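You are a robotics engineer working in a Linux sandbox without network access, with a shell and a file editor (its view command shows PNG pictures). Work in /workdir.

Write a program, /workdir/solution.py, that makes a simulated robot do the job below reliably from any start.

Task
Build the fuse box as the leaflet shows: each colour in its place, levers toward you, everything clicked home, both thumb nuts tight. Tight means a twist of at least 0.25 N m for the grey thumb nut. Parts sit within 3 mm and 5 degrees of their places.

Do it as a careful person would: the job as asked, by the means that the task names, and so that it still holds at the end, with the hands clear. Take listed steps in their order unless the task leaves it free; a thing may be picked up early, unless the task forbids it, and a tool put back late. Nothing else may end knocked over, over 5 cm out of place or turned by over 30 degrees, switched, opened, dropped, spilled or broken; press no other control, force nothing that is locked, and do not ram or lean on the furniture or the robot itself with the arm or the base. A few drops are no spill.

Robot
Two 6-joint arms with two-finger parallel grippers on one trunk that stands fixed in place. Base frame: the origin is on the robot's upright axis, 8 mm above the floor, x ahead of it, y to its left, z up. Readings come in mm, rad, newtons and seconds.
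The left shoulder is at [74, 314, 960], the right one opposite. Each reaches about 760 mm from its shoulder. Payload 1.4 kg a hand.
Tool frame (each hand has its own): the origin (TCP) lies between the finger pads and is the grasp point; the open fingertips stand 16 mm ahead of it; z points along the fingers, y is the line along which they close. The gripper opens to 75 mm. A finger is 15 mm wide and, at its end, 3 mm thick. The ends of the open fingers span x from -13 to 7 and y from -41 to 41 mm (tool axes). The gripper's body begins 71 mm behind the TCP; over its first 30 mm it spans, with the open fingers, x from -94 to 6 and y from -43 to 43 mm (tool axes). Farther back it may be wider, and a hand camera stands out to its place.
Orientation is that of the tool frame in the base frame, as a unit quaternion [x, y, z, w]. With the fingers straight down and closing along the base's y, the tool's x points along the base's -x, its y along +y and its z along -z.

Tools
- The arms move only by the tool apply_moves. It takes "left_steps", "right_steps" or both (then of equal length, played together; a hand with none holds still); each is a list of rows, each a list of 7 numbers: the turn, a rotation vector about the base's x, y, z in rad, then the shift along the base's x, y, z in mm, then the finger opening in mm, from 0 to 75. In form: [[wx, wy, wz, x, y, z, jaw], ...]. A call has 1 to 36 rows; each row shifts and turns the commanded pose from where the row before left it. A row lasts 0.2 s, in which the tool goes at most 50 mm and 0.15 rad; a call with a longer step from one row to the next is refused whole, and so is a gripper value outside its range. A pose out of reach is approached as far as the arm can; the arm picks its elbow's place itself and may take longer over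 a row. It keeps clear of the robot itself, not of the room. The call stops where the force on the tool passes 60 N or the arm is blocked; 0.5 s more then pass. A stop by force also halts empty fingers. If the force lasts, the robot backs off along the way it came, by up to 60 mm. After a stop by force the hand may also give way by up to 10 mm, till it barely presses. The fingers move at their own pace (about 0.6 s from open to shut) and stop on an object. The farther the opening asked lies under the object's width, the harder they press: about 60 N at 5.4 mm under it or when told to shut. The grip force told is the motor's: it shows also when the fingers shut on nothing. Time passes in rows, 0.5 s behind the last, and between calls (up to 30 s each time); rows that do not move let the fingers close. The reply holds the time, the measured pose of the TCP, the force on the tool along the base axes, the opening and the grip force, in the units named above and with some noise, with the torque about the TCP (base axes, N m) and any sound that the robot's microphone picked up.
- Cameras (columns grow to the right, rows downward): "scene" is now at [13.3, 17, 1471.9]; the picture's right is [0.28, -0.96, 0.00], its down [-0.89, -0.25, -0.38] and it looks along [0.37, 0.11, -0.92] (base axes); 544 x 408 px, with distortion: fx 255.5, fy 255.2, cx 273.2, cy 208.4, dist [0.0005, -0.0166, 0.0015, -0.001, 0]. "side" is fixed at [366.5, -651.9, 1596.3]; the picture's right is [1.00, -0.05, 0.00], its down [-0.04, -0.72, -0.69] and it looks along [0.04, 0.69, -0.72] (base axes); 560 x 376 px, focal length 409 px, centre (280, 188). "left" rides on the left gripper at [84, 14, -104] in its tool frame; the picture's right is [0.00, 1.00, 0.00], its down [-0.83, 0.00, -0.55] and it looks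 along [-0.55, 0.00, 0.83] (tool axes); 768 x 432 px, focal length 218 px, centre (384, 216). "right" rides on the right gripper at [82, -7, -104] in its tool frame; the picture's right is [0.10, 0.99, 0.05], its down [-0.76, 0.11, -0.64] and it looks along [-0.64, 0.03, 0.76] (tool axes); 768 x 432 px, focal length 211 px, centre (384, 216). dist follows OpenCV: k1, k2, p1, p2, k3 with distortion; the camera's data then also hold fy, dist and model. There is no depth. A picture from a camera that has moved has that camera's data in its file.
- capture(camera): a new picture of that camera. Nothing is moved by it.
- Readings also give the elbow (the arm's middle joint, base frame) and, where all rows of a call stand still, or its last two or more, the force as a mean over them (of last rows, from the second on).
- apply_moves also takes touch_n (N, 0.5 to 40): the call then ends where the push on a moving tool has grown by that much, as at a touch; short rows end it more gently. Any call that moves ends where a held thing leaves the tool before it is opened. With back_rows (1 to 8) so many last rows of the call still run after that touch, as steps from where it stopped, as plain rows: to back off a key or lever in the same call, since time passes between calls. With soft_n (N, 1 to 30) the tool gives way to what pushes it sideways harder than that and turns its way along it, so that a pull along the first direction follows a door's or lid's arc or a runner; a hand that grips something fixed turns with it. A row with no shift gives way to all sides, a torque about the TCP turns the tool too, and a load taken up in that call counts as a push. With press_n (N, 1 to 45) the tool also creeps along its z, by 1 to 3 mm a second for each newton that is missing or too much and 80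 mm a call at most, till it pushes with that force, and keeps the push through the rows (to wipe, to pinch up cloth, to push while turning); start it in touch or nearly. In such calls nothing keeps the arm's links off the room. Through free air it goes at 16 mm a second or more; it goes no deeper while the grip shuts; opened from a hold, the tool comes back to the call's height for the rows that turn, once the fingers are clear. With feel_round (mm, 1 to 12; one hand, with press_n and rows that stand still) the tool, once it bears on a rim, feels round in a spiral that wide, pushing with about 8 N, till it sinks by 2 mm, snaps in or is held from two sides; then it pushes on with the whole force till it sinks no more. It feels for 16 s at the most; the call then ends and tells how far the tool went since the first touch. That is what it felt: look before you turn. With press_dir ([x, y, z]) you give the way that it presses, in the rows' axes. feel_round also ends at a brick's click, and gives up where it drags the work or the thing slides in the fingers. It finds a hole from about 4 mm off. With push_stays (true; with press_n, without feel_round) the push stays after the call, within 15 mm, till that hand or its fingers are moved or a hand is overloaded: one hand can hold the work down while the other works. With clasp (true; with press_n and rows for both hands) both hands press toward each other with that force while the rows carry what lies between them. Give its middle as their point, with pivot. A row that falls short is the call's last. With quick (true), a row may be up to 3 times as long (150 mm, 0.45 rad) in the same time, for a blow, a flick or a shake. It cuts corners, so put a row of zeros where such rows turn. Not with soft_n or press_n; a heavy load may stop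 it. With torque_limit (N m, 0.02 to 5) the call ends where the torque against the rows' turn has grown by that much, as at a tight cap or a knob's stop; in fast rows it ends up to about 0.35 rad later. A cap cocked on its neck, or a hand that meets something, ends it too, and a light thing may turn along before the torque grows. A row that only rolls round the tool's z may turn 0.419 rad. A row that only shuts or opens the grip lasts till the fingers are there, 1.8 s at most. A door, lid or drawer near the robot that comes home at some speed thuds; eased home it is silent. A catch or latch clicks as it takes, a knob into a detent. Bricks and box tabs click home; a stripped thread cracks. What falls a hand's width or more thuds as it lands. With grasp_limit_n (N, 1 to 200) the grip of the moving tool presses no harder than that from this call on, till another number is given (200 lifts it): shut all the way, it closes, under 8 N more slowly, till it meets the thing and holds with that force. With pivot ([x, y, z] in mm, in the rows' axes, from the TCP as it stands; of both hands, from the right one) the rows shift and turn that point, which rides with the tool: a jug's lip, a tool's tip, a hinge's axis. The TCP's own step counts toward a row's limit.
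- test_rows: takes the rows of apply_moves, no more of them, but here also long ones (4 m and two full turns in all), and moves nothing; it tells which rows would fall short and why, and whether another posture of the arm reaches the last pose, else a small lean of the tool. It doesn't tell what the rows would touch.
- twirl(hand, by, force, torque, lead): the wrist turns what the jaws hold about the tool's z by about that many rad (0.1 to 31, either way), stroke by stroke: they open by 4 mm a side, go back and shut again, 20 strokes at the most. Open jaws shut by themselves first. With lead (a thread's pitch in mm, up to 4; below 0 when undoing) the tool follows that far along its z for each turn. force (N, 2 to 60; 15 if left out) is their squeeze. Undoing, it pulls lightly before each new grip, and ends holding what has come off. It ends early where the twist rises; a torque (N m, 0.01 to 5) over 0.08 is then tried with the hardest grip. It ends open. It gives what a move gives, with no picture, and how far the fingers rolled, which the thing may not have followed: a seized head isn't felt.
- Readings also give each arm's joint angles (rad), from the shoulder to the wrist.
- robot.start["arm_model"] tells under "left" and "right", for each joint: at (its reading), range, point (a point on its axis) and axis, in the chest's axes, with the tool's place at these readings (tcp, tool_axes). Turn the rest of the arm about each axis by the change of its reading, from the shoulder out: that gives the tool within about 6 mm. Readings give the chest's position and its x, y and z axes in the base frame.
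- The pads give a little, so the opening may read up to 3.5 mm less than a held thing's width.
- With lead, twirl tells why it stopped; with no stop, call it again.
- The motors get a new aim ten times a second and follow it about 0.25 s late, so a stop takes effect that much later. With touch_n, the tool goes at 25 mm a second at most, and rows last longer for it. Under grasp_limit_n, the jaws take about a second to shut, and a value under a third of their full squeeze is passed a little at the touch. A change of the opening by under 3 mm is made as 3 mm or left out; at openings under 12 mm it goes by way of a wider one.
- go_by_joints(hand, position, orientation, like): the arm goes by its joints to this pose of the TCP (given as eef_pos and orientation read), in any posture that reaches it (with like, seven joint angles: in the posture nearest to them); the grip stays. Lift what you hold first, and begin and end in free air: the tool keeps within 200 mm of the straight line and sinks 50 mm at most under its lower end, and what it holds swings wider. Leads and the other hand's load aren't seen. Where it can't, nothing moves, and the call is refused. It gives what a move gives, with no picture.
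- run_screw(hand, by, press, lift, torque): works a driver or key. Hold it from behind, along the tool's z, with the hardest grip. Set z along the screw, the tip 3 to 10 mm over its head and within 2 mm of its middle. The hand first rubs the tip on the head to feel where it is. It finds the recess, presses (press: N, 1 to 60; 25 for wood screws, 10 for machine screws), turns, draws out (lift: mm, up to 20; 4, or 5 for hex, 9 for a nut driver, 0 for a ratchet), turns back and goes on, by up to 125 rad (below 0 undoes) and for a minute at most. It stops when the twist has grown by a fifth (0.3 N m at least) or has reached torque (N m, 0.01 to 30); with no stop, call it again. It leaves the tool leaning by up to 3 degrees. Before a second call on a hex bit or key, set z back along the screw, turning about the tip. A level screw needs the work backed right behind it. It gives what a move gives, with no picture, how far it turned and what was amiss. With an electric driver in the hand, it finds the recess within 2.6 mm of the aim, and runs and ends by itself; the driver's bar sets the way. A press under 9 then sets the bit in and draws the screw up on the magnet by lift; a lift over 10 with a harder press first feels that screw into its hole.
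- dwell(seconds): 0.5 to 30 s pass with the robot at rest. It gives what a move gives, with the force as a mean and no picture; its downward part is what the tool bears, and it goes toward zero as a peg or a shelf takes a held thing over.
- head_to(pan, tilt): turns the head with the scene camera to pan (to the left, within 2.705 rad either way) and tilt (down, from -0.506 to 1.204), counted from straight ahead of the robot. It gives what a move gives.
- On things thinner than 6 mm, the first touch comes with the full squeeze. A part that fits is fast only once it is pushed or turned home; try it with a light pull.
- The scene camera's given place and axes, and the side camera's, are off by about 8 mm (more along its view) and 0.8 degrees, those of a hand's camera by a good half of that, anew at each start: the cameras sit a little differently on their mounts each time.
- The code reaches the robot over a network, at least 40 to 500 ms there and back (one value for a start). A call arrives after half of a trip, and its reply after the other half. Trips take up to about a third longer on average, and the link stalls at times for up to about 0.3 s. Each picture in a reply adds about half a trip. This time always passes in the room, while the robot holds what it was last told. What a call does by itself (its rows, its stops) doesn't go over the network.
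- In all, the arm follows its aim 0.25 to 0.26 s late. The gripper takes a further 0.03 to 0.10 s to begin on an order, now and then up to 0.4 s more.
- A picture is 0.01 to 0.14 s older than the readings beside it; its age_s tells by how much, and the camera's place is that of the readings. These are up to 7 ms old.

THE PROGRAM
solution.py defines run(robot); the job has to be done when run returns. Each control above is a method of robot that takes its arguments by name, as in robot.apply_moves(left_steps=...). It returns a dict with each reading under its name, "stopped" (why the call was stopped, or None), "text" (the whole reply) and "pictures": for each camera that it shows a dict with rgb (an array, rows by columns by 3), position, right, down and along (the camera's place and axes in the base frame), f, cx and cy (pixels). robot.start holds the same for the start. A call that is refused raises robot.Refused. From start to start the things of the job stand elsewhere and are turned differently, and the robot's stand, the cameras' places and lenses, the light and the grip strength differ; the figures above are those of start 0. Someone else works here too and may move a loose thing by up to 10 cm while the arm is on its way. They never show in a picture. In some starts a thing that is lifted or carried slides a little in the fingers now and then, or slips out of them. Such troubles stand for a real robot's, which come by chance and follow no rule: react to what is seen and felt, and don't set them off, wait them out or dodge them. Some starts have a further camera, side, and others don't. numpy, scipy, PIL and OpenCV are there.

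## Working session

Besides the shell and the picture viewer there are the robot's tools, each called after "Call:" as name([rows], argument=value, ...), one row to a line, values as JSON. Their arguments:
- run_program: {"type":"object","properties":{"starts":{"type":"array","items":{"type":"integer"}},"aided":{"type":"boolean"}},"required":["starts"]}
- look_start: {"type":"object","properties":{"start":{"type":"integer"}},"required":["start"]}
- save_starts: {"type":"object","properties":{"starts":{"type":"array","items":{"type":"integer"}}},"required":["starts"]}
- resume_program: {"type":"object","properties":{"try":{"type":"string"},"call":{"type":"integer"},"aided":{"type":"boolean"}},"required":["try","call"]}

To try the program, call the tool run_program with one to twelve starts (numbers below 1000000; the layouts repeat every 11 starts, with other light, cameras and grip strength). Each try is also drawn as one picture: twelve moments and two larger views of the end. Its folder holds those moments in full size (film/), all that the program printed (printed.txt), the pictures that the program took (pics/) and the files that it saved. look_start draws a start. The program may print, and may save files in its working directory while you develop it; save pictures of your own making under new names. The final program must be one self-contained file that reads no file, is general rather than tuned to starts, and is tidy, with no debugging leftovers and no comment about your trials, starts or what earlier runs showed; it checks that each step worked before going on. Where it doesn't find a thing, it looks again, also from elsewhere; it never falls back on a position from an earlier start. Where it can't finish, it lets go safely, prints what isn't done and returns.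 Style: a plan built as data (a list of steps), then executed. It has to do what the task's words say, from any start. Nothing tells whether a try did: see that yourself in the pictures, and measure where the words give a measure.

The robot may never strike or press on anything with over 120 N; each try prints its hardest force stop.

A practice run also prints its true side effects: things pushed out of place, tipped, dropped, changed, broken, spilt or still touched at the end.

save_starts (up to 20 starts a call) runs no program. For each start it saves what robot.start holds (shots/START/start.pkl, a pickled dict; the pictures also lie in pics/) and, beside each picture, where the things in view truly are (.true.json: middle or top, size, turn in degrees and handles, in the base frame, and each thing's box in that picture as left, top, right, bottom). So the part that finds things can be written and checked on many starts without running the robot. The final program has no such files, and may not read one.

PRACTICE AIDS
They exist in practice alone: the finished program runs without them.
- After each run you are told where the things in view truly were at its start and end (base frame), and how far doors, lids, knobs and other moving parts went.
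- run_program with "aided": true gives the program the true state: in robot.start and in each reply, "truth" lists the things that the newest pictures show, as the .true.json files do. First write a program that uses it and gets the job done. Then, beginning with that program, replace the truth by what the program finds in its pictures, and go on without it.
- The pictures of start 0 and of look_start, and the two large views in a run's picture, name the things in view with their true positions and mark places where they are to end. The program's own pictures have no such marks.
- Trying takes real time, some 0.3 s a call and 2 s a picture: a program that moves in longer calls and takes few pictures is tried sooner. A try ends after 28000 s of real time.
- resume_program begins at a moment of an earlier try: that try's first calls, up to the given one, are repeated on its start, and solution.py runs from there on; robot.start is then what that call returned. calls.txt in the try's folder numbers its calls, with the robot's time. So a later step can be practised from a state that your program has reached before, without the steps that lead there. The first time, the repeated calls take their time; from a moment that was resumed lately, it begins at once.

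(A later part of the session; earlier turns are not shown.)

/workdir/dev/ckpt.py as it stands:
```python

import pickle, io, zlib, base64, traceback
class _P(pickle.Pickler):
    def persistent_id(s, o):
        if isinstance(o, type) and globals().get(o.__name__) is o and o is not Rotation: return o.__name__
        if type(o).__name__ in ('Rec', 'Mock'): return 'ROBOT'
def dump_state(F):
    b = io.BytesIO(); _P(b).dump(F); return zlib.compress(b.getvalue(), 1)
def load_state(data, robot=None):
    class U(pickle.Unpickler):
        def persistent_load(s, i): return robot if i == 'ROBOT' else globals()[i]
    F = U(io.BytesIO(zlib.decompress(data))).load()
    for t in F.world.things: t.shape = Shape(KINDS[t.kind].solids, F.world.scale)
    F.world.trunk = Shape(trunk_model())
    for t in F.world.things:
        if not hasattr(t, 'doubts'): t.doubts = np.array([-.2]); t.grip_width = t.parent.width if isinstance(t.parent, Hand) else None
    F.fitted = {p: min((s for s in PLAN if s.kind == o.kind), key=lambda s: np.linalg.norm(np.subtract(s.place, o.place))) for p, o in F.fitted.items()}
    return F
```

```bash
cd /workdir; cat src/c_models.py; cat dev/nuts.py; cat dev/tr.sh; cat exp/all.py
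```

```text
# --------------------------------------------------------------------------------------------
# Models.  Each part is given as it stands in the finished box: x to the right, y away, z up.
# --------------------------------------------------------------------------------------------

PAINTS = dict(
    unknown=(130, 130, 130), white=(214, 214, 212), table=(104, 126, 107), wood=(182, 161, 131),
    oak=(125, 92, 66), mat=(58, 60, 64), steel=(172, 175, 183), grey=(162, 165, 171),
    slate=(122, 126, 132), ink=(75, 74, 72), black=(56, 57, 58), hand=(65, 64, 62),
    brass=(185, 162, 90), copper=(165, 105, 70), brown=(114, 78, 63), red=(180, 76, 78),
    blue=(80, 112, 178), yellow=(210, 180, 72), green=(78, 132, 84), orange=(218, 130, 76),
    fir=(54, 101, 56), bronze=(138, 105, 46), zinc=(165, 166, 170), hole=(22, 22, 22))
PAINT = {name: number for number, name in enumerate(PAINTS)}
FICKLE = [PAINT[name] for name in ('brass', 'steel', 'bronze', 'zinc', 'hole')]      # their colours tell nothing

ROW = ['red', 'blue', 'yellow', 'blue', 'red', 'yellow', 'blue', 'green', 'orange']
PITCH = 17.4
BOARD_X, BOARD_Y, BOARD_Z, TABLE_Z = 415.2, (-106, 202.2), -2.8, -11.1
STUD_X, STUD_Y, STUD_TOP = 108.3, 55.85, 78.3
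EARTH_Y, STRIP_Y = -61.0, -45.2


def table_model():
    outline = np.array([[-640, -360, 0], [565, -360, 0], [565, 85, 0], [190, 420, 0], [-640, 420, 0]], float)
    return [(outline - 30 * UP, outline + TABLE_Z * UP, 'table')]


def leaflet_model(half, paint):
    return moved(turn('x', -30), [block(half, (0, 2), (0, 1.414 * half), paint)])


def trunk_model():
    return [block((-200, 180), 420, (700, 905), 'unknown'), block((0, 130), 230, (800, 1500), 'unknown')]


def board_model():
    holders = [block((k * 53.5, k * 68.2), (y + j * 1.9, y + j * 5.3), (BOARD_Z, 7.9), 'oak')
               for k in (-1, 1) for j in (-1, 1) for y in (133.5, 183.6)]
    return [block(BOARD_X, BOARD_Y, (TABLE_Z, BOARD_Z), 'wood'), block(139.9, 96.1, (BOARD_Z, -1.8), 'mat')] + holders


def base_model():
    walls = (5, 22.1)
    solids = [block(123.59, 82.09, (-1.8, 5), 'white'), block(123.6, (-82.1, -78.4), walls, 'white'),
              block(29.3, (78.4, 82.1), walls, 'white'), block(96.4, 16.6, (10.4, 11.4), 'steel'),
              block(53.8, (EARTH_Y - 5.8, EARTH_Y + 5.8), (5, 16.1), 'grey')]
    for k in (-1, 1):
        solids += [block((k * 120, k * 123.6), 78.4, walls, 'white'),
                   block((k * 57.7, k * 123.6), (78.4, 82.1), walls, 'white'),
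                   block((k * 96.4, k * 103.7), 18.8, (5, 25.7), 'grey'),
                   block((k * 53.8, k * 58.3), (EARTH_Y - 7.5, EARTH_Y + 7.5), (5, 25.7), 'grey'),
                   drum(k * STUD_X, STUD_Y, 6.7, (5, 62.3), 'white'),
                   drum(k * STUD_X, STUD_Y, 2.5, (62.3, STUD_TOP), 'brass', 8)]
        solids += [block((k * 38.8, k * 48), (EARTH_Y + j * 6.5, EARTH_Y + j * 9.1), (5, 21.9), 'grey')
                   for j in (-1, 1)]
        solids += [decal((x - 0.63, x + 0.63), (k * 24.8, k * 40.9), 7.1, 'ink') for x in np.arange(-3.5, 5) * PITCH]
    return solids + [decal((x - 7.5, x + 7.5), 2.7, 11.4, 'black') for x in np.arange(-3, 4) * 28.95]


def housing(half, colour, pocket):
    """The body that all devices on the rail share; `pocket` is where the busbars' teeth go in."""
    solids = [block(half, 43.5, (5.2, 42.6), 'white'), block(half, 21.6, (42.6, 64), 'white'),
              decal(half, (3, 21.6), 64, colour), block(half, (21.6, 21.66), (56.4, 64), colour)]
    for k in (-1, 1):
        solids.append(block(half, (k * 17.3, k * 43.5), (0, 5.2), 'white'))
        if pocket is not None:
            solids.append(decal((pocket - 3.8, pocket + 3.8), (k * 37.6, k * 40.7), 42.6, 'black'))
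    return solids


def breaker_model(colour, lever_top):
    return housing(8.35, colour, None if colour == 'orange' else 0) + [
        decal(6.3, (-16.3, -2), 64, 'black'), block(5.4, (-15, -9), (64, lever_top), colour)]


def switch_model():
    return housing(17, 'black', PITCH / 2) + [
        decal(6.3, (-16.3, -2), 64, 'black'), block(5.4, (-15, -9), (64, 71.3), 'black'),
        block((9.4, 15.2), (-15, -6.5), (64, 66), 'yellow')]


def busbar_model(colour):
    teeth = [block((x - 2.8, x + 2.8), 0.7, (-7.7, 0), 'copper') for x in np.arange(-4, 5) * PITCH]
    return [block(78.1, 2.8, (0, 11), colour)] + teeth


def earth_model():
    screws = [drum(x, 0, 2.6, (14.8, 16.3), 'zinc', 8) for x in np.arange(-4, 5) * 10.65]
    return [block(53.1, 5.6, (0, 10.7), 'fir'), block(48.3, 3.9, (10.7, 14.8), 'bronze')] + screws


def grommet_model():
    flanges = [block(17.1, (k * 2.6, k * 5.6), (0, 16.2), 'black') for k in (-1, 1)]
    return [block(13.6, 2.6, (0, 16.1), 'black')] + flanges


def strip_model():
    fields = [(-5.5, -3.5, 'ink')] + [(i - 3.5, i - 2.5, colour) for i, colour in enumerate(ROW)]
    return [block(95.7, 7.7, (0, 9.8), 'white')] + [
        decal((a * PITCH + 1.1, b * PITCH - 1.1), (0.9, 6.5), 9.8, colour) for a, b, colour in fields]


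def nut_model():
    return [drum(0, 0, 13, (5.9, 17), 'slate'), drum(0, 0, 8.1, (0, 5.9), 'slate', 12),
            drum(0, 0, 2.75, (-0.06, 17.06), 'hole', 8)]


def cover_model():
    solids, skirt, top, rim = [], (0, 40), (40, 42.9), (42.9, 45.3)
    for k in (-1, 1):
        solids += [block(123.7, (k * 22.2, k * 81.9), top, 'white'), block((k * 96.5, k * 123.7), 22.2, top, 'white'),
                   block(123.7, (k * 79, k * 81.9), skirt, 'white'), block((k * 121, k * 123.7), 79, skirt, 'white'),
                   block((k * 108.8, k * 119.4), (-37.4, 13.3), (42.9, 57.4), 'grey'),
                   block(98.4, (STRIP_Y + k * 8.45, STRIP_Y + k * 10.3), rim, 'grey'),
                   block((k * 96.3, k * 98.4), (STRIP_Y - 8.45, STRIP_Y + 8.45), rim, 'grey'),
                   drum(k * STUD_X, STUD_Y, 4, (42.9, 42.96), 'ink', 8)]
    return solids


def fingers_model(opening, levels):
    """The fingers between some of their cross sections, which are counted from the tip."""
    sections = [(14.8, (-5.9, 5.8), 0.1, 2.4), (1.8, (-17.5, 7.6), 0.15, 3.4), (-16, (-32.4, 7.6), 1, 7.2),
                (-40, (-51.5, 8.4), 1.9, 16.5), (-64, (-76, 8.4), 3, 25)]
    rings = {k: [oblong(x, (k * (opening / 2 + inner), k * (opening / 2 + outer)), z)
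                 for z, x, inner, outer in sections] for k in (-1, 1)}
    return [(ring[i + 1], ring[i], 'hand') for ring in rings.values() for i in levels]


def palm_model(opening):
    return fingers_model(opening, [3]) + [block((-94, 8), 45, (-92, -62), 'hand'),
                                          drum(-44, 0, 29, (-195, -92), 'hand')]
import sys,re
for st in sys.argv[2:]:
    print('\n==',st,end='')
    for l in open(f'/workdir/runs/0{sys.argv[1]}_start{st}/trace.txt'):
        l=l.replace('np.float64','').strip()
        if '!! nut [' in l:
            v=re.findall(r'\[([^\]]*)\]',l); print(f" {float(v[3].split(',')[2]):.1f}/{round(100*float(v[1].split()[2]))}"+('S' if 'stopped' in l else ''),end='')
        elif '!! final' in l: print(' F',' '.join(str(round(100*float(x))) for x in re.findall(r'\(([-0-9.]+)\)',l)),end=';')
        elif ' nut' in l and 'cover' not in l: print('\n'+l[:75],end='')
#!/bin/sh
# tr.sh RUN STARTS... : only troubles, with the line before
r=$1; shift
for s in "$@"; do echo "== $s"; grep -v -e "^   off" -e '!! nut \[' -e '!! final' /workdir/runs/0${r}_start$s/trace.txt | grep -B1 -E '!!|##|missing \[.+\]' --no-group-separator | sed -E 's/ c[0-9.]+//; s/\.0([],])/\1/g; s/!! [a-z ]*: (the )?/!! /' | cut -c1-${W:-110} | awk '!s[$0]++' | head -${N:-40}; done
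def experiment(F):
    for step in PLAN:
        if step in F.fitted.values(): continue
        if not F.bring(step):
            say('failed', step.kind, F.robot.n)
            if any(F.world.held_by(h) for h in F.hands) or step.kind == 'cover': break
    F.withdraw()
```

```bash
cd /workdir; cat dev/lib.py; cat dev/build.py; ls dev exp
```

```text
import sys,time,os; sys.path.insert(0,'/workdir/dev')
from base import *
for f in sorted(glob.glob('/workdir/src/*.py'),key=lambda f:f.replace('_',' ')): exec(compile(open(f).read(),f,'exec'))
toolpose=reading_pose
def rundir(run,start=None): return glob.glob(f'/workdir/runs/{run:03d}_start'+('*' if start is None else str(start)))[0]
def overlay(v,E,s=2,win=None,Ms=None):
    o=cv2.resize(v.rgb.astype(np.uint8),None,fx=s,fy=s,interpolation=cv2.INTER_CUBIC)
    for j,e in enumerate(E):
        off=e.places-(e.pixels*e.normal).sum(1)[:,None]; g=(e.trust*np.exp(-.5*off**2)).max(1) if len(off) else []
        for p,q in zip(e.pixels,g): cv2.circle(o,(int((p[0]*s-.5)*16),int((p[1]*s-.5)*16)),16 if s>=2 else 8,(0,255,0) if q>.25 else (255,0,0),-1,cv2.LINE_AA,4)
    if win: o=o[int(win[1]*s):int(win[3]*s),int(win[0]*s):int(win[2]*s)]
    return o
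def loadlog(run,start=None):
    L=[]
    for f in sorted(glob.glob(rundir(run,start)+'/log[0-9]*.pkl')): L+=pickle.load(open(f,'rb'))
    return L
def decode(p): return dict(p,rgb=cv2.imdecode(p['rgb'],1)[:,:,::-1].copy())
def logviews(run,st,flipped=False):
    out=[]; last=None
    for e in loadlog(run,st):
        if 'left_eef_pos' in e['r']: last=e['r']
        if e['name']=='capture':
            for c,p in e['r']['pictures'].items():
                p=decode(p); v=View(flip(p) if flipped and c in SIDES else p); v.cam=c; v.last=last; v.e=e; v.pic=p
                if c in SIDES: v.tool=toolpose(last,c); v.w=last[c+'_gripper_width']
                out.append(v)
    return out
def load9(st):
    """views of run 9 in the board's frame"""
    C=pickle.load(open(f'/workdir/dev/c9_{st}.pkl','rb')); V=logviews(9,st)[1:]; K=inv(C['board'])
    for v,P,T in zip(V,C['poses'],C['tools']):
        v.pose=K@P; v.own=[(Shape(fingers_model(v.w,range(3))),K@T),(Shape(palm_model(v.w)),K@T)]
    sh={k:Shape(KINDS[k].solids,C['scale']) for k in KINDS}
    return V,sh,[(sh['board'],np.eye(4)),(sh['base'],K@C['base']),(Shape(table_model()),np.eye(4))],C
exec(open('/workdir/dev/ckpt.py').read())
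def fmt(T): return f"{T[:3,3].round(1).tolist()} {np.degrees(rotvec(T)).round(1).tolist()}"
def ck(run,st,n): return load_state(open(glob.glob(rundir(run,st)+f'/ck{n:04d}_*')[0],'rb').read())
def extra_text(r):
    return ' | '.join(l for l in r['text'].split('\n') if l and l!='taken' and not l.startswith(('left','right','clock','chest','head pan','stops so far')))
def calls(L,a,b,name=None):
    for e in L:
        if not a<=e['n']<=b: continue
        r=e['r']; kw=e['kw']
        if e['name']=='capture':
            s=''
            if name: s=' '.join(f"{t['centre']} y{t['yaw']:.0f} t{t['tilt']} {t['foot_top_z']}" for t in r.get('truth',[]) if name in t['name']).replace('.0','')
            if 'things' in e:
                B=inv(e['things'][1][1]); s+=''.join(f" | {k} {fmt(B@T)} {n} {u:.2f}" for k,T,n,u,h in e['things'] if h)+f" base {e['things'][1][3]:.2f}"
            print(e['n'],'cap',kw['camera'][0],s); continue
        h=kw.get('hand') or ('left' if 'left_steps' in kw else 'right'); rows=np.array(kw.get(h+'_steps',[[0]*7]),float)
        print(e['n'],h[0],len(rows),rows[:,3:6].sum(0).round(1).tolist(),{k:v for k,v in kw.items() if 'steps' not in k and k!='press_dir'} or '','->',np.array(r[h+'_eef_pos']).tolist(),'F',np.round(r.get(h+'_mean force',r[h+'_wrist_force'])).astype(int).tolist(),'w',r[h+'_gripper_width'],extra_text(r)[:170])
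def eview(e):
    c=e['kw']['camera']; v=View(decode(e['r']['pictures'][c]))
    if 'cam' in e: v.pose=e['cam']; v.develop(e['gain'],np.array([e['palette'][i] if n in GROUND else c for i,(n,c) in enumerate(PAINTS.items())],np.float32))
    return v
@cache
def kshape(k,s): return Shape(KINDS[k].solids,s)
def eitems(e):
    B=e['things'][0][1]
    return [(kshape(k,e['scale']),T) for k,T,*_ in e['things']]+[(Shape(fingers_model(w,range(3))+palm_model(w)),T) for T,w in e['hands'].values()]+[(Shape(table_model()),B),(Shape(leaflet_model(208,'white')),B@e['leaflet'])]
def show(L,ns,name='a',win=(234,20,534,220),s=2,mode='side',cols=None):
    ims=[]; D={e['n']:e for e in L}
    for n in ns:
        e=D[n]; v=eview(e); x0,y0,x1,y1=win or (0,0,*v.size)
        up=lambda a:np.ascontiguousarray(cv2.resize(np.clip(a,0,255).astype(np.uint8),None,fx=s,fy=s,interpolation=cv2.INTER_CUBIC)[::-1,::-1])
        im=up(v.rgb[y0:y1,x0:x1]); more=[]
        if 'things' in e and mode!='raw':
            d=Drawing(v,eitems(e),(np.array([x0,y0]),np.array([x1,y1])),fine=max(int(s),1))
            if mode=='side': more=[up(d.rgb)]
            else:
                f=d.face[::-1,::-1]; m=(f!=np.roll(f,1,0))|(f!=np.roll(f,1,1)); m&=(np.add.outer(np.arange(len(m)),np.arange(m.shape[1]))%3==0); im[m]=(255,0,255)
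        cv2.putText(im,str(n),(3,14),0,.5,(255,0,0),1); ims+=[im]+more
    sheet(ims,cols or 2,name)
def moves(L,name,tol=1.6):
    last=[]
    for e in L:
        if e['name']!='capture': continue
        for t in e['r'].get('truth',[]):
            if name in t['name'] and not any(np.abs(np.array(t['centre'])-c).max()<tol for c in last):
                last.append(t['centre']); print(e['n'],t['centre'],t['yaw'],t['tilt'],t['foot_top_z'])
def sounds(L): print([(e['n'],extra_text(e['r'])[:60]) for e in L if extra_text(e['r'])])
def tcalls(L,a,b,name,ref=None):
    """compact calls; truth of the nearest `name` to the held part, in the frame of the truth `ref`=(name, kit xyz of its centre)"""
    out=[]; R=None
    for e in L:
        r=e['r']; kw=e['kw']
        if ref and 'things' in e:
            for t in r.get('truth',[]):
                if ref[0] in t['name']: B=e['things'][1][1]; R=pose(B[:3,:3],np.array(t['centre'])-B[:3,:3]@(np.array(ref[1])*e['scale']))
        if not a<=e['n']<=b: continue
        if e['name']=='capture':
            s=f"\n{e['n']} cap{kw['camera'][0]}"
            if 'things' in e:
                B=inv(e['things'][1][1]); H=[(k,T,n,u) for k,T,n,u,h in e['things'] if h]
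                for k,T,n,u in H:
                    c=apply(T,kshape(k,e['scale']).middle); s+=f" est{apply(B,c).round(1).tolist()}{np.degrees(rotvec(B@T)).round(1).tolist()} {n}/{u:.2f}"
                    tt=[t for t in r.get('truth',[]) if name in t['name']]
                    if tt:
                        t=min(tt,key=lambda t:np.linalg.norm(t['centre']-c)); s+=f" true{(apply(inv(R),t['centre']) if R is not None else np.array(t['centre'])).round(1).tolist()} y{t['yaw']:.0f} t{t['tilt']}"
                s+=f" b{e['things'][1][3]:.2f}"
            out.append(s.replace(', ',',')); continue
        h=kw.get('hand') or ('left' if 'left_steps' in kw else 'right'); rows=np.array(kw.get(h+'_steps',[[0]*7]),float)
        out.append(f" | {rows[:,3:6].sum(0).round().astype(int).tolist()}F{np.round(r.get(h+'_mean force',r[h+'_wrist_force'])).astype(int).tolist()}".replace(', ',',')+(f" w{r[h+'_gripper_width']}" if abs(rows[:,:6]).max()<1e-9 else '')+extra_text(r)[:70])
    print(''.join(out))
def crops(items,name='a',size=300,cols=4,mode='side',margin=10):
    """items: (entry, kind[, index]) -> real|model crops around that thing"""
    ims=[]
    for e,kind in items:
        v=eview(e); C=[T for k,T,*_ in e['things'] if k==kind]; T=min(C,key=lambda T:np.linalg.norm(T[:3,3]-apply(v.pose,[0,-30,150])))
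        lo,hi=v.window([(kshape(kind,e['scale']),T)],margin); c=(lo+hi)//2; r=min(max(hi-lo)//2,214); c=np.clip(c,r,v.size-r); lo,hi=c-r,c+r
        up=lambda a:np.ascontiguousarray(cv2.resize(np.clip(a,0,255).astype(np.uint8),(size,size),interpolation=cv2.INTER_CUBIC)[::-1,::-1])
        im=up(v.rgb[lo[1]:hi[1],lo[0]:hi[0]]); cv2.putText(im,str(e['n']),(3,14),0,.5,(255,0,0),1); ims.append(im)
        if mode=='side': ims.append(up(Drawing(v,eitems(e),(lo,hi),fine=3).rgb))
    sheet(ims,cols,name)
def near(L,kind,d=200):
    return [(e['n'],round(np.linalg.norm(T[:3,3]-e['cam'][:3,3])),round(float(u),2),(h or '-')[0]) for e in L if 'things' in e for k,T,n,u,h in e['things'] if k==kind and n>20 and np.linalg.norm(T[:3,3]-e['cam'][:3,3])<d]
exec(open('/workdir/dev/tune.py').read())
exec(open('/workdir/dev/det.py').read())
def cap(L,n): return min((e for e in L if 'things' in e),key=lambda e:abs(e['n']-n+.1))
def resid(L,start):
    """reading minus integrated command, per call"""
    out=[]; aim={}
    for e in L:
        r,kw=e['r'],e['kw']
        if not aim: aim={h:reading_pose(start or r,h) for h in SIDES}
        if e['name']!='apply_moves': continue
        h='left' if 'left_steps' in kw else 'right'
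        for row in kw[h+'_steps']: aim[h]=nudge(aim[h],np.roll(row[:6],3))
        T=reading_pose(r,h); out.append((e['n'],h,gap(aim[h],T),np.array(r.get(h+'_mean force',r[h+'_wrist_force'])),extra_text(r)))
        if r['stopped']: aim[h]=T
    return out
def at(L,ns,point=None,r=60,size=240,cols=5,name='a',model=False,items=None):
    """crops round a base-frame point (or the tool) in several captures; r in mm"""
    ims=[]
    for LL,n,p in items or [(L,n,point) for n in ns]:
        e=cap(LL,n); v=eview(e); p=apply(e['hands'][e['kw']['camera']][0],[0,0,15]) if p is None else np.array(p,float)
        c=v.project(p).astype(int); k=int(min(r*v.f/max(apply(inv(v.pose),p)[2],30),200)); c=np.clip(c,k,v.size-k); lo,hi=c-k,c+k
        up=lambda a:np.ascontiguousarray(cv2.resize(np.clip(a,0,255).astype(np.uint8),(size,size),interpolation=cv2.INTER_CUBIC)[::-1,::-1])
        im=up(v.rgb[lo[1]:hi[1],lo[0]:hi[0]]); cv2.putText(im,str(e['n']),(3,14),0,.5,(255,0,0),1); ims.append(im)
        if model: ims.append(up(Drawing(v,eitems(e),(lo,hi),fine=3).rgb))
    sheet(ims,cols,name)
def caps(L,a,b): return [e['n'] for e in L if 'things' in e and a<=e['n']<=b]
"""build.py [final] | [exp file] [run start call]"""
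import sys, glob, base64
src = ''.join(open(f).read() for f in sorted(glob.glob('/workdir/src/*.py'), key=lambda f: f.replace('_', ' ')))
a = sys.argv[1:]
if a != ['final']:
    for n in ('rec', 'trace', 'ckpt', 'tail'): src += open(f'/workdir/dev/{n}.py').read()
    src += '\n' + open(f'/workdir/exp/{a[0]}.py').read()
    resume = None
    if len(a) > 1:
        f = glob.glob(f'/workdir/runs/{int(a[1]):03d}_start{a[2]}*/ck{int(a[3]):04d}_*.bin')[0]; print(f)
        resume = (int(a[3]), base64.b64encode(open(f, 'rb').read()))
    src += f'\nRESUME = {resume!r}\n'
compile(src, 'solution.py', 'exec'); open('/workdir/solution.py', 'w').write(src); print(len(src))
dev:
ba.py
base.py
build.py
bundle.py
c9_0.pkl
c9_1.pkl
c9_10.pkl
c9_2.pkl
c9_3.pkl
c9_4.pkl
c9_5.pkl
c9_6.pkl
c9_7.pkl
c9_8.pkl
c9_9.pkl
cache9.py
cal.pkl
cal2.pkl
cal9.py
ckpt.py
col1.pkl
col10.pkl
col3.pkl
col4.pkl
col6.pkl
col7.pkl
col9.py
comp.py
comp2.py
data8.py
det.py
det8.py
det9.py
ed.py
f9_0.pkl
f9_1.pkl
f9_10.pkl
f9_2.pkl
f9_3.pkl
f9_4.pkl
f9_5.pkl
f9_6.pkl
f9_7.pkl
f9_8.pkl
f9_9.pkl
far.py
find0.py
fit.py
fit8.py
found1.pkl
found10.pkl
found3.pkl
found4.pkl
found6.pkl
found7.pkl
init8.py
kin.py
lib.py
lib_old.py
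mk.sh
mock.py
models0.py
nuts.py
params.pkl
q.py
rec.py
refit.py
rf11_4.pkl
rf11_9.pkl
rf12_4.pkl
rf12_7.pkl
runmock.py
simple.py
simple2.py
st1.pkl
st10.pkl
st3.pkl
st4.pkl
st6.pkl
st7.pkl
sv
sv.py
tail.py
tr.sh
trace.py
tune.py

exp:
all.py
e1.py
e2.py
mix.py
room.py
```

```bash
cd /workdir; python3 dev/nuts.py 19 24 | cut -c1-200 | tail -40; cat dev/trace.py | head -60
```

```text
== 24
[1069] nut drag c13.9 l from[110.0,142.0,6.0] by[20.0,-0.0,0.0] at[0.0,0.0,
[1079] nut drag c14.1 l from[128.0,143.0,6.0] by[-20.0,0.0,0.0] at[7.0,8.0,
[1088] nut drag c13.9 l from[117.0,140.0,6.0] by[-0.0,20.0,0.0] at[4.0,0.0,
[1101] nut drag c14.9 l from[132.0,145.0,6.0] by[-40.0,0.0,0.0] at[3.0,10.0
[1304] nut pick c2.2 l at[0,0,12] yy z[0.5,0.0,-0.9] sk0 lean30
[1316] nut fit c0.0
[1353] !! nut: the left arm fell short 14.6/6 15.0/4 15.4/5 15.9/6 16.4/4 16.8/6 17.4/6 17.8/-7S F 4 4 1 4 7 6 5 4; 18.1/4 18.3/4 18.7/5 19.2/6 19.7/6 20.1/11 20.5/7 20.9/6 21.4/-8S F 11 22 34 42 48;
[1495] !! nut: the right arm fell short 21.4/-17S F 17 15 19 22 28 25 24 31 38 28 26 28 27 28 28 29 29 24 38 28 37 43 36 31 38 37 42 43;
[1550] !! nut: the right arm fell short 21.4/-1S F 16 35 39 33 33 42 43;
[1583] !! nut: the right arm fell short 21.8/10
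[1603] !! nut: the nut has come off
[1620] nut drag c12.9 r from[133.0,146.0,6.0] by[40.0,-0.0,0.0] at[10.0,-3.
[1632] nut pick c12.4 r at[0,0,19] yy z[0.7,0.0,-0.7] sk0 lean45
[1647] nut lay c0.0 [310.0,0.0]
[1656] nut pick c1.6 l at[0,0,12] yy z[0.0,0.0,-1.0] sk0 lean0
[1667] nut fit c0.0
[1798] nut lay c3.3 [310.0,1.0]
[1809] !! nut: the nut does not go into its place
## failed nut 1809
[1809] nut pick c2.2 l at[0,0,12] yy z[-0.3,0.0,-1.0] sk0 lean15
[1820] nut fit c0.0
[1841] !! nut: the nut is not home
[1841] nut pick c2.4 l at[0,0,12] yy z[-0.5,0.0,-0.9] sk0 lean30
[1851] !! nut: the fingers shut to 0.0 mm, not 26.6 mm
[1851] !! nut: no way to bring it is found
[1904] nut pick c5.5 l at[0,0,12] yy z[0.5,0.0,-0.9] sk0 lean30
[1917] nut fit c0.0
[1937] !! nut: the nut is not home
[1937] nut pick c2.7 l at[0,0,12] yy z[0.5,0.0,-0.9] sk0 lean30
[1945] !! nut: the fingers do not get round the nut
[1945] nut pick c3.8 r at[0,0,12] yy z[0.7,0.0,-0.7] sk0 lean45
[1962] nut fit c0.0
[1984] !! nut: the nut is not home
## failed nut 1984

import time as _time
_TR = [None]
def log(*a):
    if _TR[0] is None: print(*a, flush=True)
    else: _TR[0].write(' '.join(map(str, a)) + '\n'); _TR[0].flush()
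def _kit(W,T): return inv(W.base.pose)@T
def _fmt(T): return f"{T[:3,3].round(1).tolist()} {np.degrees(rotvec(T)).round(1).tolist()}".replace(', ',',')
def _trace():
    def wrap(name):
        f=getattr(Fitter,name)
        def g(self,part,leg,*a):
            W=self.world; s=f"[{getattr(self.robot,'n',0)}] {part.kind} {name} c{leg.cost:.1f}"
            if leg.hand and leg.grasp is not None:
                G=grasps_of(part.kind,W.scale).poses[leg.grasp]; s+=f" {leg.hand.side[0]} at{(G@[*PAD_MIDDLE,1])[:3].round().astype(int).tolist()} y{'xyz'[abs(G[:3,1]).argmax()]} z{G[:3,2].round(1).tolist()} sk{leg.skew} lean{np.degrees(np.arccos(-.99999*(leg.pose@G)[2,2])):.0f}"
            if name=='lay': s+=f" {leg.pose[:2,3].round().tolist()}"
            if name=='drag': s+=f" {leg.hand.side[0]} from{apply(inv(W.board.pose),part.centre).round().tolist()} by{(leg.way@W.board.pose[:3,:3]).round().tolist()} at{apply(inv(leg.pose)@leg.tool,[0,0,TIP]).round().tolist()} lean{np.degrees(np.arccos(-leg.tool[2,2])):.0f}"
            log(s.replace(', ',',')); r=f(self,part,leg,*a)
            if name=='fit' and part.rel is not None:
                D=min((inv(self.seat(a[0]))@part.pose@t for t in KINDS[part.kind].twins),key=lambda D:apart(D,np.eye(4))[1]); log('   off',_fmt(D),f'sup {part.support:.2f} base',_fmt(W.base.rel))
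            return r
        setattr(Fitter,name,g)
    for n in ('pick','lay','hand_over','fit','drag'):
        if hasattr(Fitter,n): wrap(n)
_trace()
```

```bash
cd /workdir; ./q "
L=loadlog(19,24)
for e in L:
    if 'things' in e and (1290<e['n']<1360 or 1600<e['n']<1990):
        B=e['things'][1][1]; C=[(T,n,u) for k,T,n,u,h in e['things'] if k=='cover'][0]
        tt=[t for t in e['r'].get('truth',[]) if 'cover' in t['name']]
        if e['n']%2==0 or 1820<e['n']<1841: print(e['n'],e['kw']['camera'][0],'cover/base',fmt(inv(B)@C[0]),C[1],round(C[2],2),'base',e['things'][1][2],round(e['things'][1][3],2),[ (t['centre'],t['yaw']) for t in tt])
" | cut -c1-170 | awk 'NR%2==1' | head -50
```

```text
1310 l cover/base [-1.4, -0.4, 23.0] [0.3, -0.2, -0.4] 34 0.22 base 55 0.56 [([457.0, 146.0, 802.0], -79.0)]
1324 r cover/base [-1.5, -0.1, 22.8] [0.3, -0.1, -0.2] 859 0.39 base 42 0.17 [([457.0, 146.0, 802.0], -79.0)]
1356 r cover/base [-1.4, -0.2, 22.8] [0.2, -0.0, -0.2] 761 0.58 base 160 0.54 [([457.0, 146.0, 802.0], -79.0)]
1648 r cover/base [-1.2, 0.3, 22.8] [-0.0, -0.1, -0.2] 111 0.36 base 168 0.33 [([465.0, 156.0, 802.0], -80.0)]
1660 l cover/base [-1.1, 0.2, 22.8] [-0.0, -0.1, -0.2] 229 0.56 base 154 0.62 [([465.0, 156.0, 802.0], -80.0)]
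1666 l cover/base [-1.1, 0.2, 22.8] [-0.1, -0.1, -0.2] 205 0.56 base 157 0.61 [([465.0, 156.0, 802.0], -80.0)]
1670 r cover/base [-1.2, 0.1, 22.8] [-0.1, -0.1, -0.3] 649 0.5 base 181 0.38 [([465.0, 156.0, 802.0], -80.0)]
1680 l cover/base [-1.3, 0.1, 22.8] [-0.1, -0.1, -0.3] 515 0.48 base 5 0.0 [([465.0, 155.0, 802.0], -80.0)]
1684 r cover/base [-1.3, 0.2, 22.8] [-0.1, -0.1, -0.3] 660 0.42 base 182 0.43 [([465.0, 155.0, 802.0], -80.0)]
1694 r cover/base [-1.4, 0.1, 22.8] [-0.2, -0.1, -0.2] 655 0.51 base 176 0.44 [([465.0, 155.0, 802.0], -80.0)]
1702 r cover/base [-1.4, 0.2, 22.8] [-0.2, -0.1, -0.3] 667 0.55 base 176 0.41 [([465.0, 155.0, 802.0], -80.0)]
1708 l cover/base [-1.2, 0.3, 22.8] [-0.2, -0.0, -0.2] 529 0.55 base 14 0.02 [([465.0, 155.0, 802.0], -80.0)]
1714 l cover/base [-1.3, 0.1, 22.8] [-0.2, -0.0, -0.2] 551 0.52 base 15 0.01 [([465.0, 155.0, 802.0], -80.0)]
1722 l cover/base [-1.4, 0.1, 22.8] [-0.3, -0.1, -0.3] 543 0.59 base 21 0.0 [([466.0, 155.0, 802.0], -80.0)]
1728 r cover/base [-1.5, -0.1, 22.8] [-0.3, -0.1, -0.3] 668 0.52 base 167 0.41 [([466.0, 155.0, 802.0], -80.0)]
1736 l cover/base [-1.4, 0.0, 22.8] [-0.3, -0.1, -0.3] 549 0.58 base 20 0.01 [([466.0, 155.0, 802.0], -80.0)]
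1746 l cover/base [-1.3, -0.0, 22.8] [-0.3, -0.0, -0.3] 544 0.58 base 18 0.01 [([466.0, 155.0, 802.0], -80.0)]
1752 l cover/base [-1.4, -0.1, 22.7] [-0.3, -0.0, -0.3] 567 0.48 base 21 0.01 [([466.0, 155.0, 802.0], -80.0)]
1756 r cover/base [-1.3, 0.1, 22.8] [-0.4, -0.0, -0.3] 678 0.55 base 175 0.45 [([466.0, 155.0, 802.0], -80.0)]
1764 l cover/base [-1.3, -0.1, 22.8] [-0.4, -0.0, -0.3] 565 0.56 base 24 0.01 [([466.0, 155.0, 802.0], -80.0)]
1768 r cover/base [-0.4, -0.7, 22.8] [-0.4, -0.0, 0.0] 643 0.31 base 148 0.37 [([466.0, 155.0, 802.0], -80.0)]
1774 r cover/base [0.7, -0.5, 22.8] [-0.4, -0.0, -0.1] 671 0.34 base 171 0.45 [([466.0, 155.0, 802.0], -80.0)]
1788 l cover/base [1.1, -0.3, 22.9] [-0.4, -0.1, -0.4] 573 0.4 base 14 0.1 [([466.0, 155.0, 802.0], -80.0)]
1800 l cover/base [4.1, 0.0, 22.9] [-0.4, -0.1, -0.3] 143 0.36 base 118 0.56 [([466.0, 154.0, 802.0], -80.0)]
1810 l cover/base [4.4, -0.0, 22.9] [-0.5, -0.1, -0.3] 236 0.29 base 103 0.53 [([466.0, 154.0, 802.0], -80.0)]
1825 r cover/base [4.1, 0.1, 22.9] [-0.5, -0.1, -0.3] 222 0.17 base 85 0.05 [([466.0, 154.0, 802.0], -80.0)]
1827 r cover/base [4.6, 0.1, 22.9] [-0.5, -0.1, -0.2] 228 0.18 base 85 0.05 [([466.0, 154.0, 802.0], -80.0)]
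1834 r cover/base [4.8, 0.2, 22.9] [-0.4, -0.1, -0.2] 217 0.17 base 73 0.02 [([466.0, 154.0, 802.0], -80.0)]
1840 l cover/base [4.9, 0.3, 22.9] [-0.4, -0.1, -0.2] 681 0.35 base 120 0.38 [([466.0, 154.0, 802.0], -80.0)]
1852 l cover/base [4.5, 0.1, 22.7] [-0.3, -0.1, -0.1] 937 0.17 base 16 0.0 [([466.0, 154.0, 802.0], -80.0)]
1856 l cover/base [4.5, 0.1, 22.7] [-0.3, -0.1, -0.1] 759 0.51 base 147 0.36 [([466.0, 154.0, 802.0], -80.0)]
1860 l cover/base [4.6, 0.1, 22.7] [-0.3, -0.1, -0.1] 314 0.24 base 162 0.1 [([466.0, 154.0, 802.0], -80.0)]
1864 l cover/base [4.6, 0.1, 22.7] [-0.3, -0.1, -0.1] 542 0.39 base 304 0.33 [([466.0, 154.0, 802.0], -80.0)]
1868 l cover/base [4.6, 0.1, 22.7] [-0.3, -0.1, -0.1] 511 0.41 base 167 0.36 [([466.0, 154.0, 802.0], -80.0)]
1872 l cover/base [4.7, 0.1, 22.8] [-0.3, -0.1, -0.1] 621 0.36 base 206 0.29 [([466.0, 154.0, 802.0], -80.0)]
1876 l cover/base [4.7, 0.1, 22.8] [-0.3, -0.1, -0.1] 323 0.15 base 220 0.05 [([466.0, 154.0, 802.0], -80.0)]
1880 l cover/base [4.7, 0.1, 22.8] [-0.3, -0.1, -0.1] 315 0.35 base 136 0.17 [([466.0, 154.0, 802.0], -80.0)]
1884 l cover/base [4.8, 0.1, 22.8] [-0.3, -0.1, -0.1] 492 0.5 base 300 0.3 [([466.0, 154.0, 802.0], -80.0)]
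1916 l cover/base [4.8, 0.1, 22.7] [-0.3, -0.0, -0.1] 669 0.39 base 143 0.17 [([466.0, 154.0, 802.0], -80.0)]
1924 l cover/base [4.7, 0.3, 22.7] [-0.3, -0.0, -0.1] 489 0.41 base 20 0.08 [([466.0, 154.0, 802.0], -80.0)]
1936 l cover/base [4.8, 0.4, 22.7] [-0.3, -0.0, -0.1] 489 0.39 base 23 0.11 [([466.0, 154.0, 802.0], -80.0)]
1944 l cover/base [4.8, 0.2, 22.6] [-0.2, -0.0, -0.0] 548 0.31 base 64 0.16 [([466.0, 154.0, 802.0], -80.0)]
1956 r cover/base [5.0, 0.2, 22.6] [-0.2, -0.0, -0.0] 465 0.16 base 99 0.0 [([466.0, 154.0, 802.0], -80.0)]
1968 l cover/base [6.0, -0.0, 22.6] [-0.2, -0.0, 0.0] 863 0.32 base 40 0.09 [([466.0, 154.0, 802.0], -80.0)]
```

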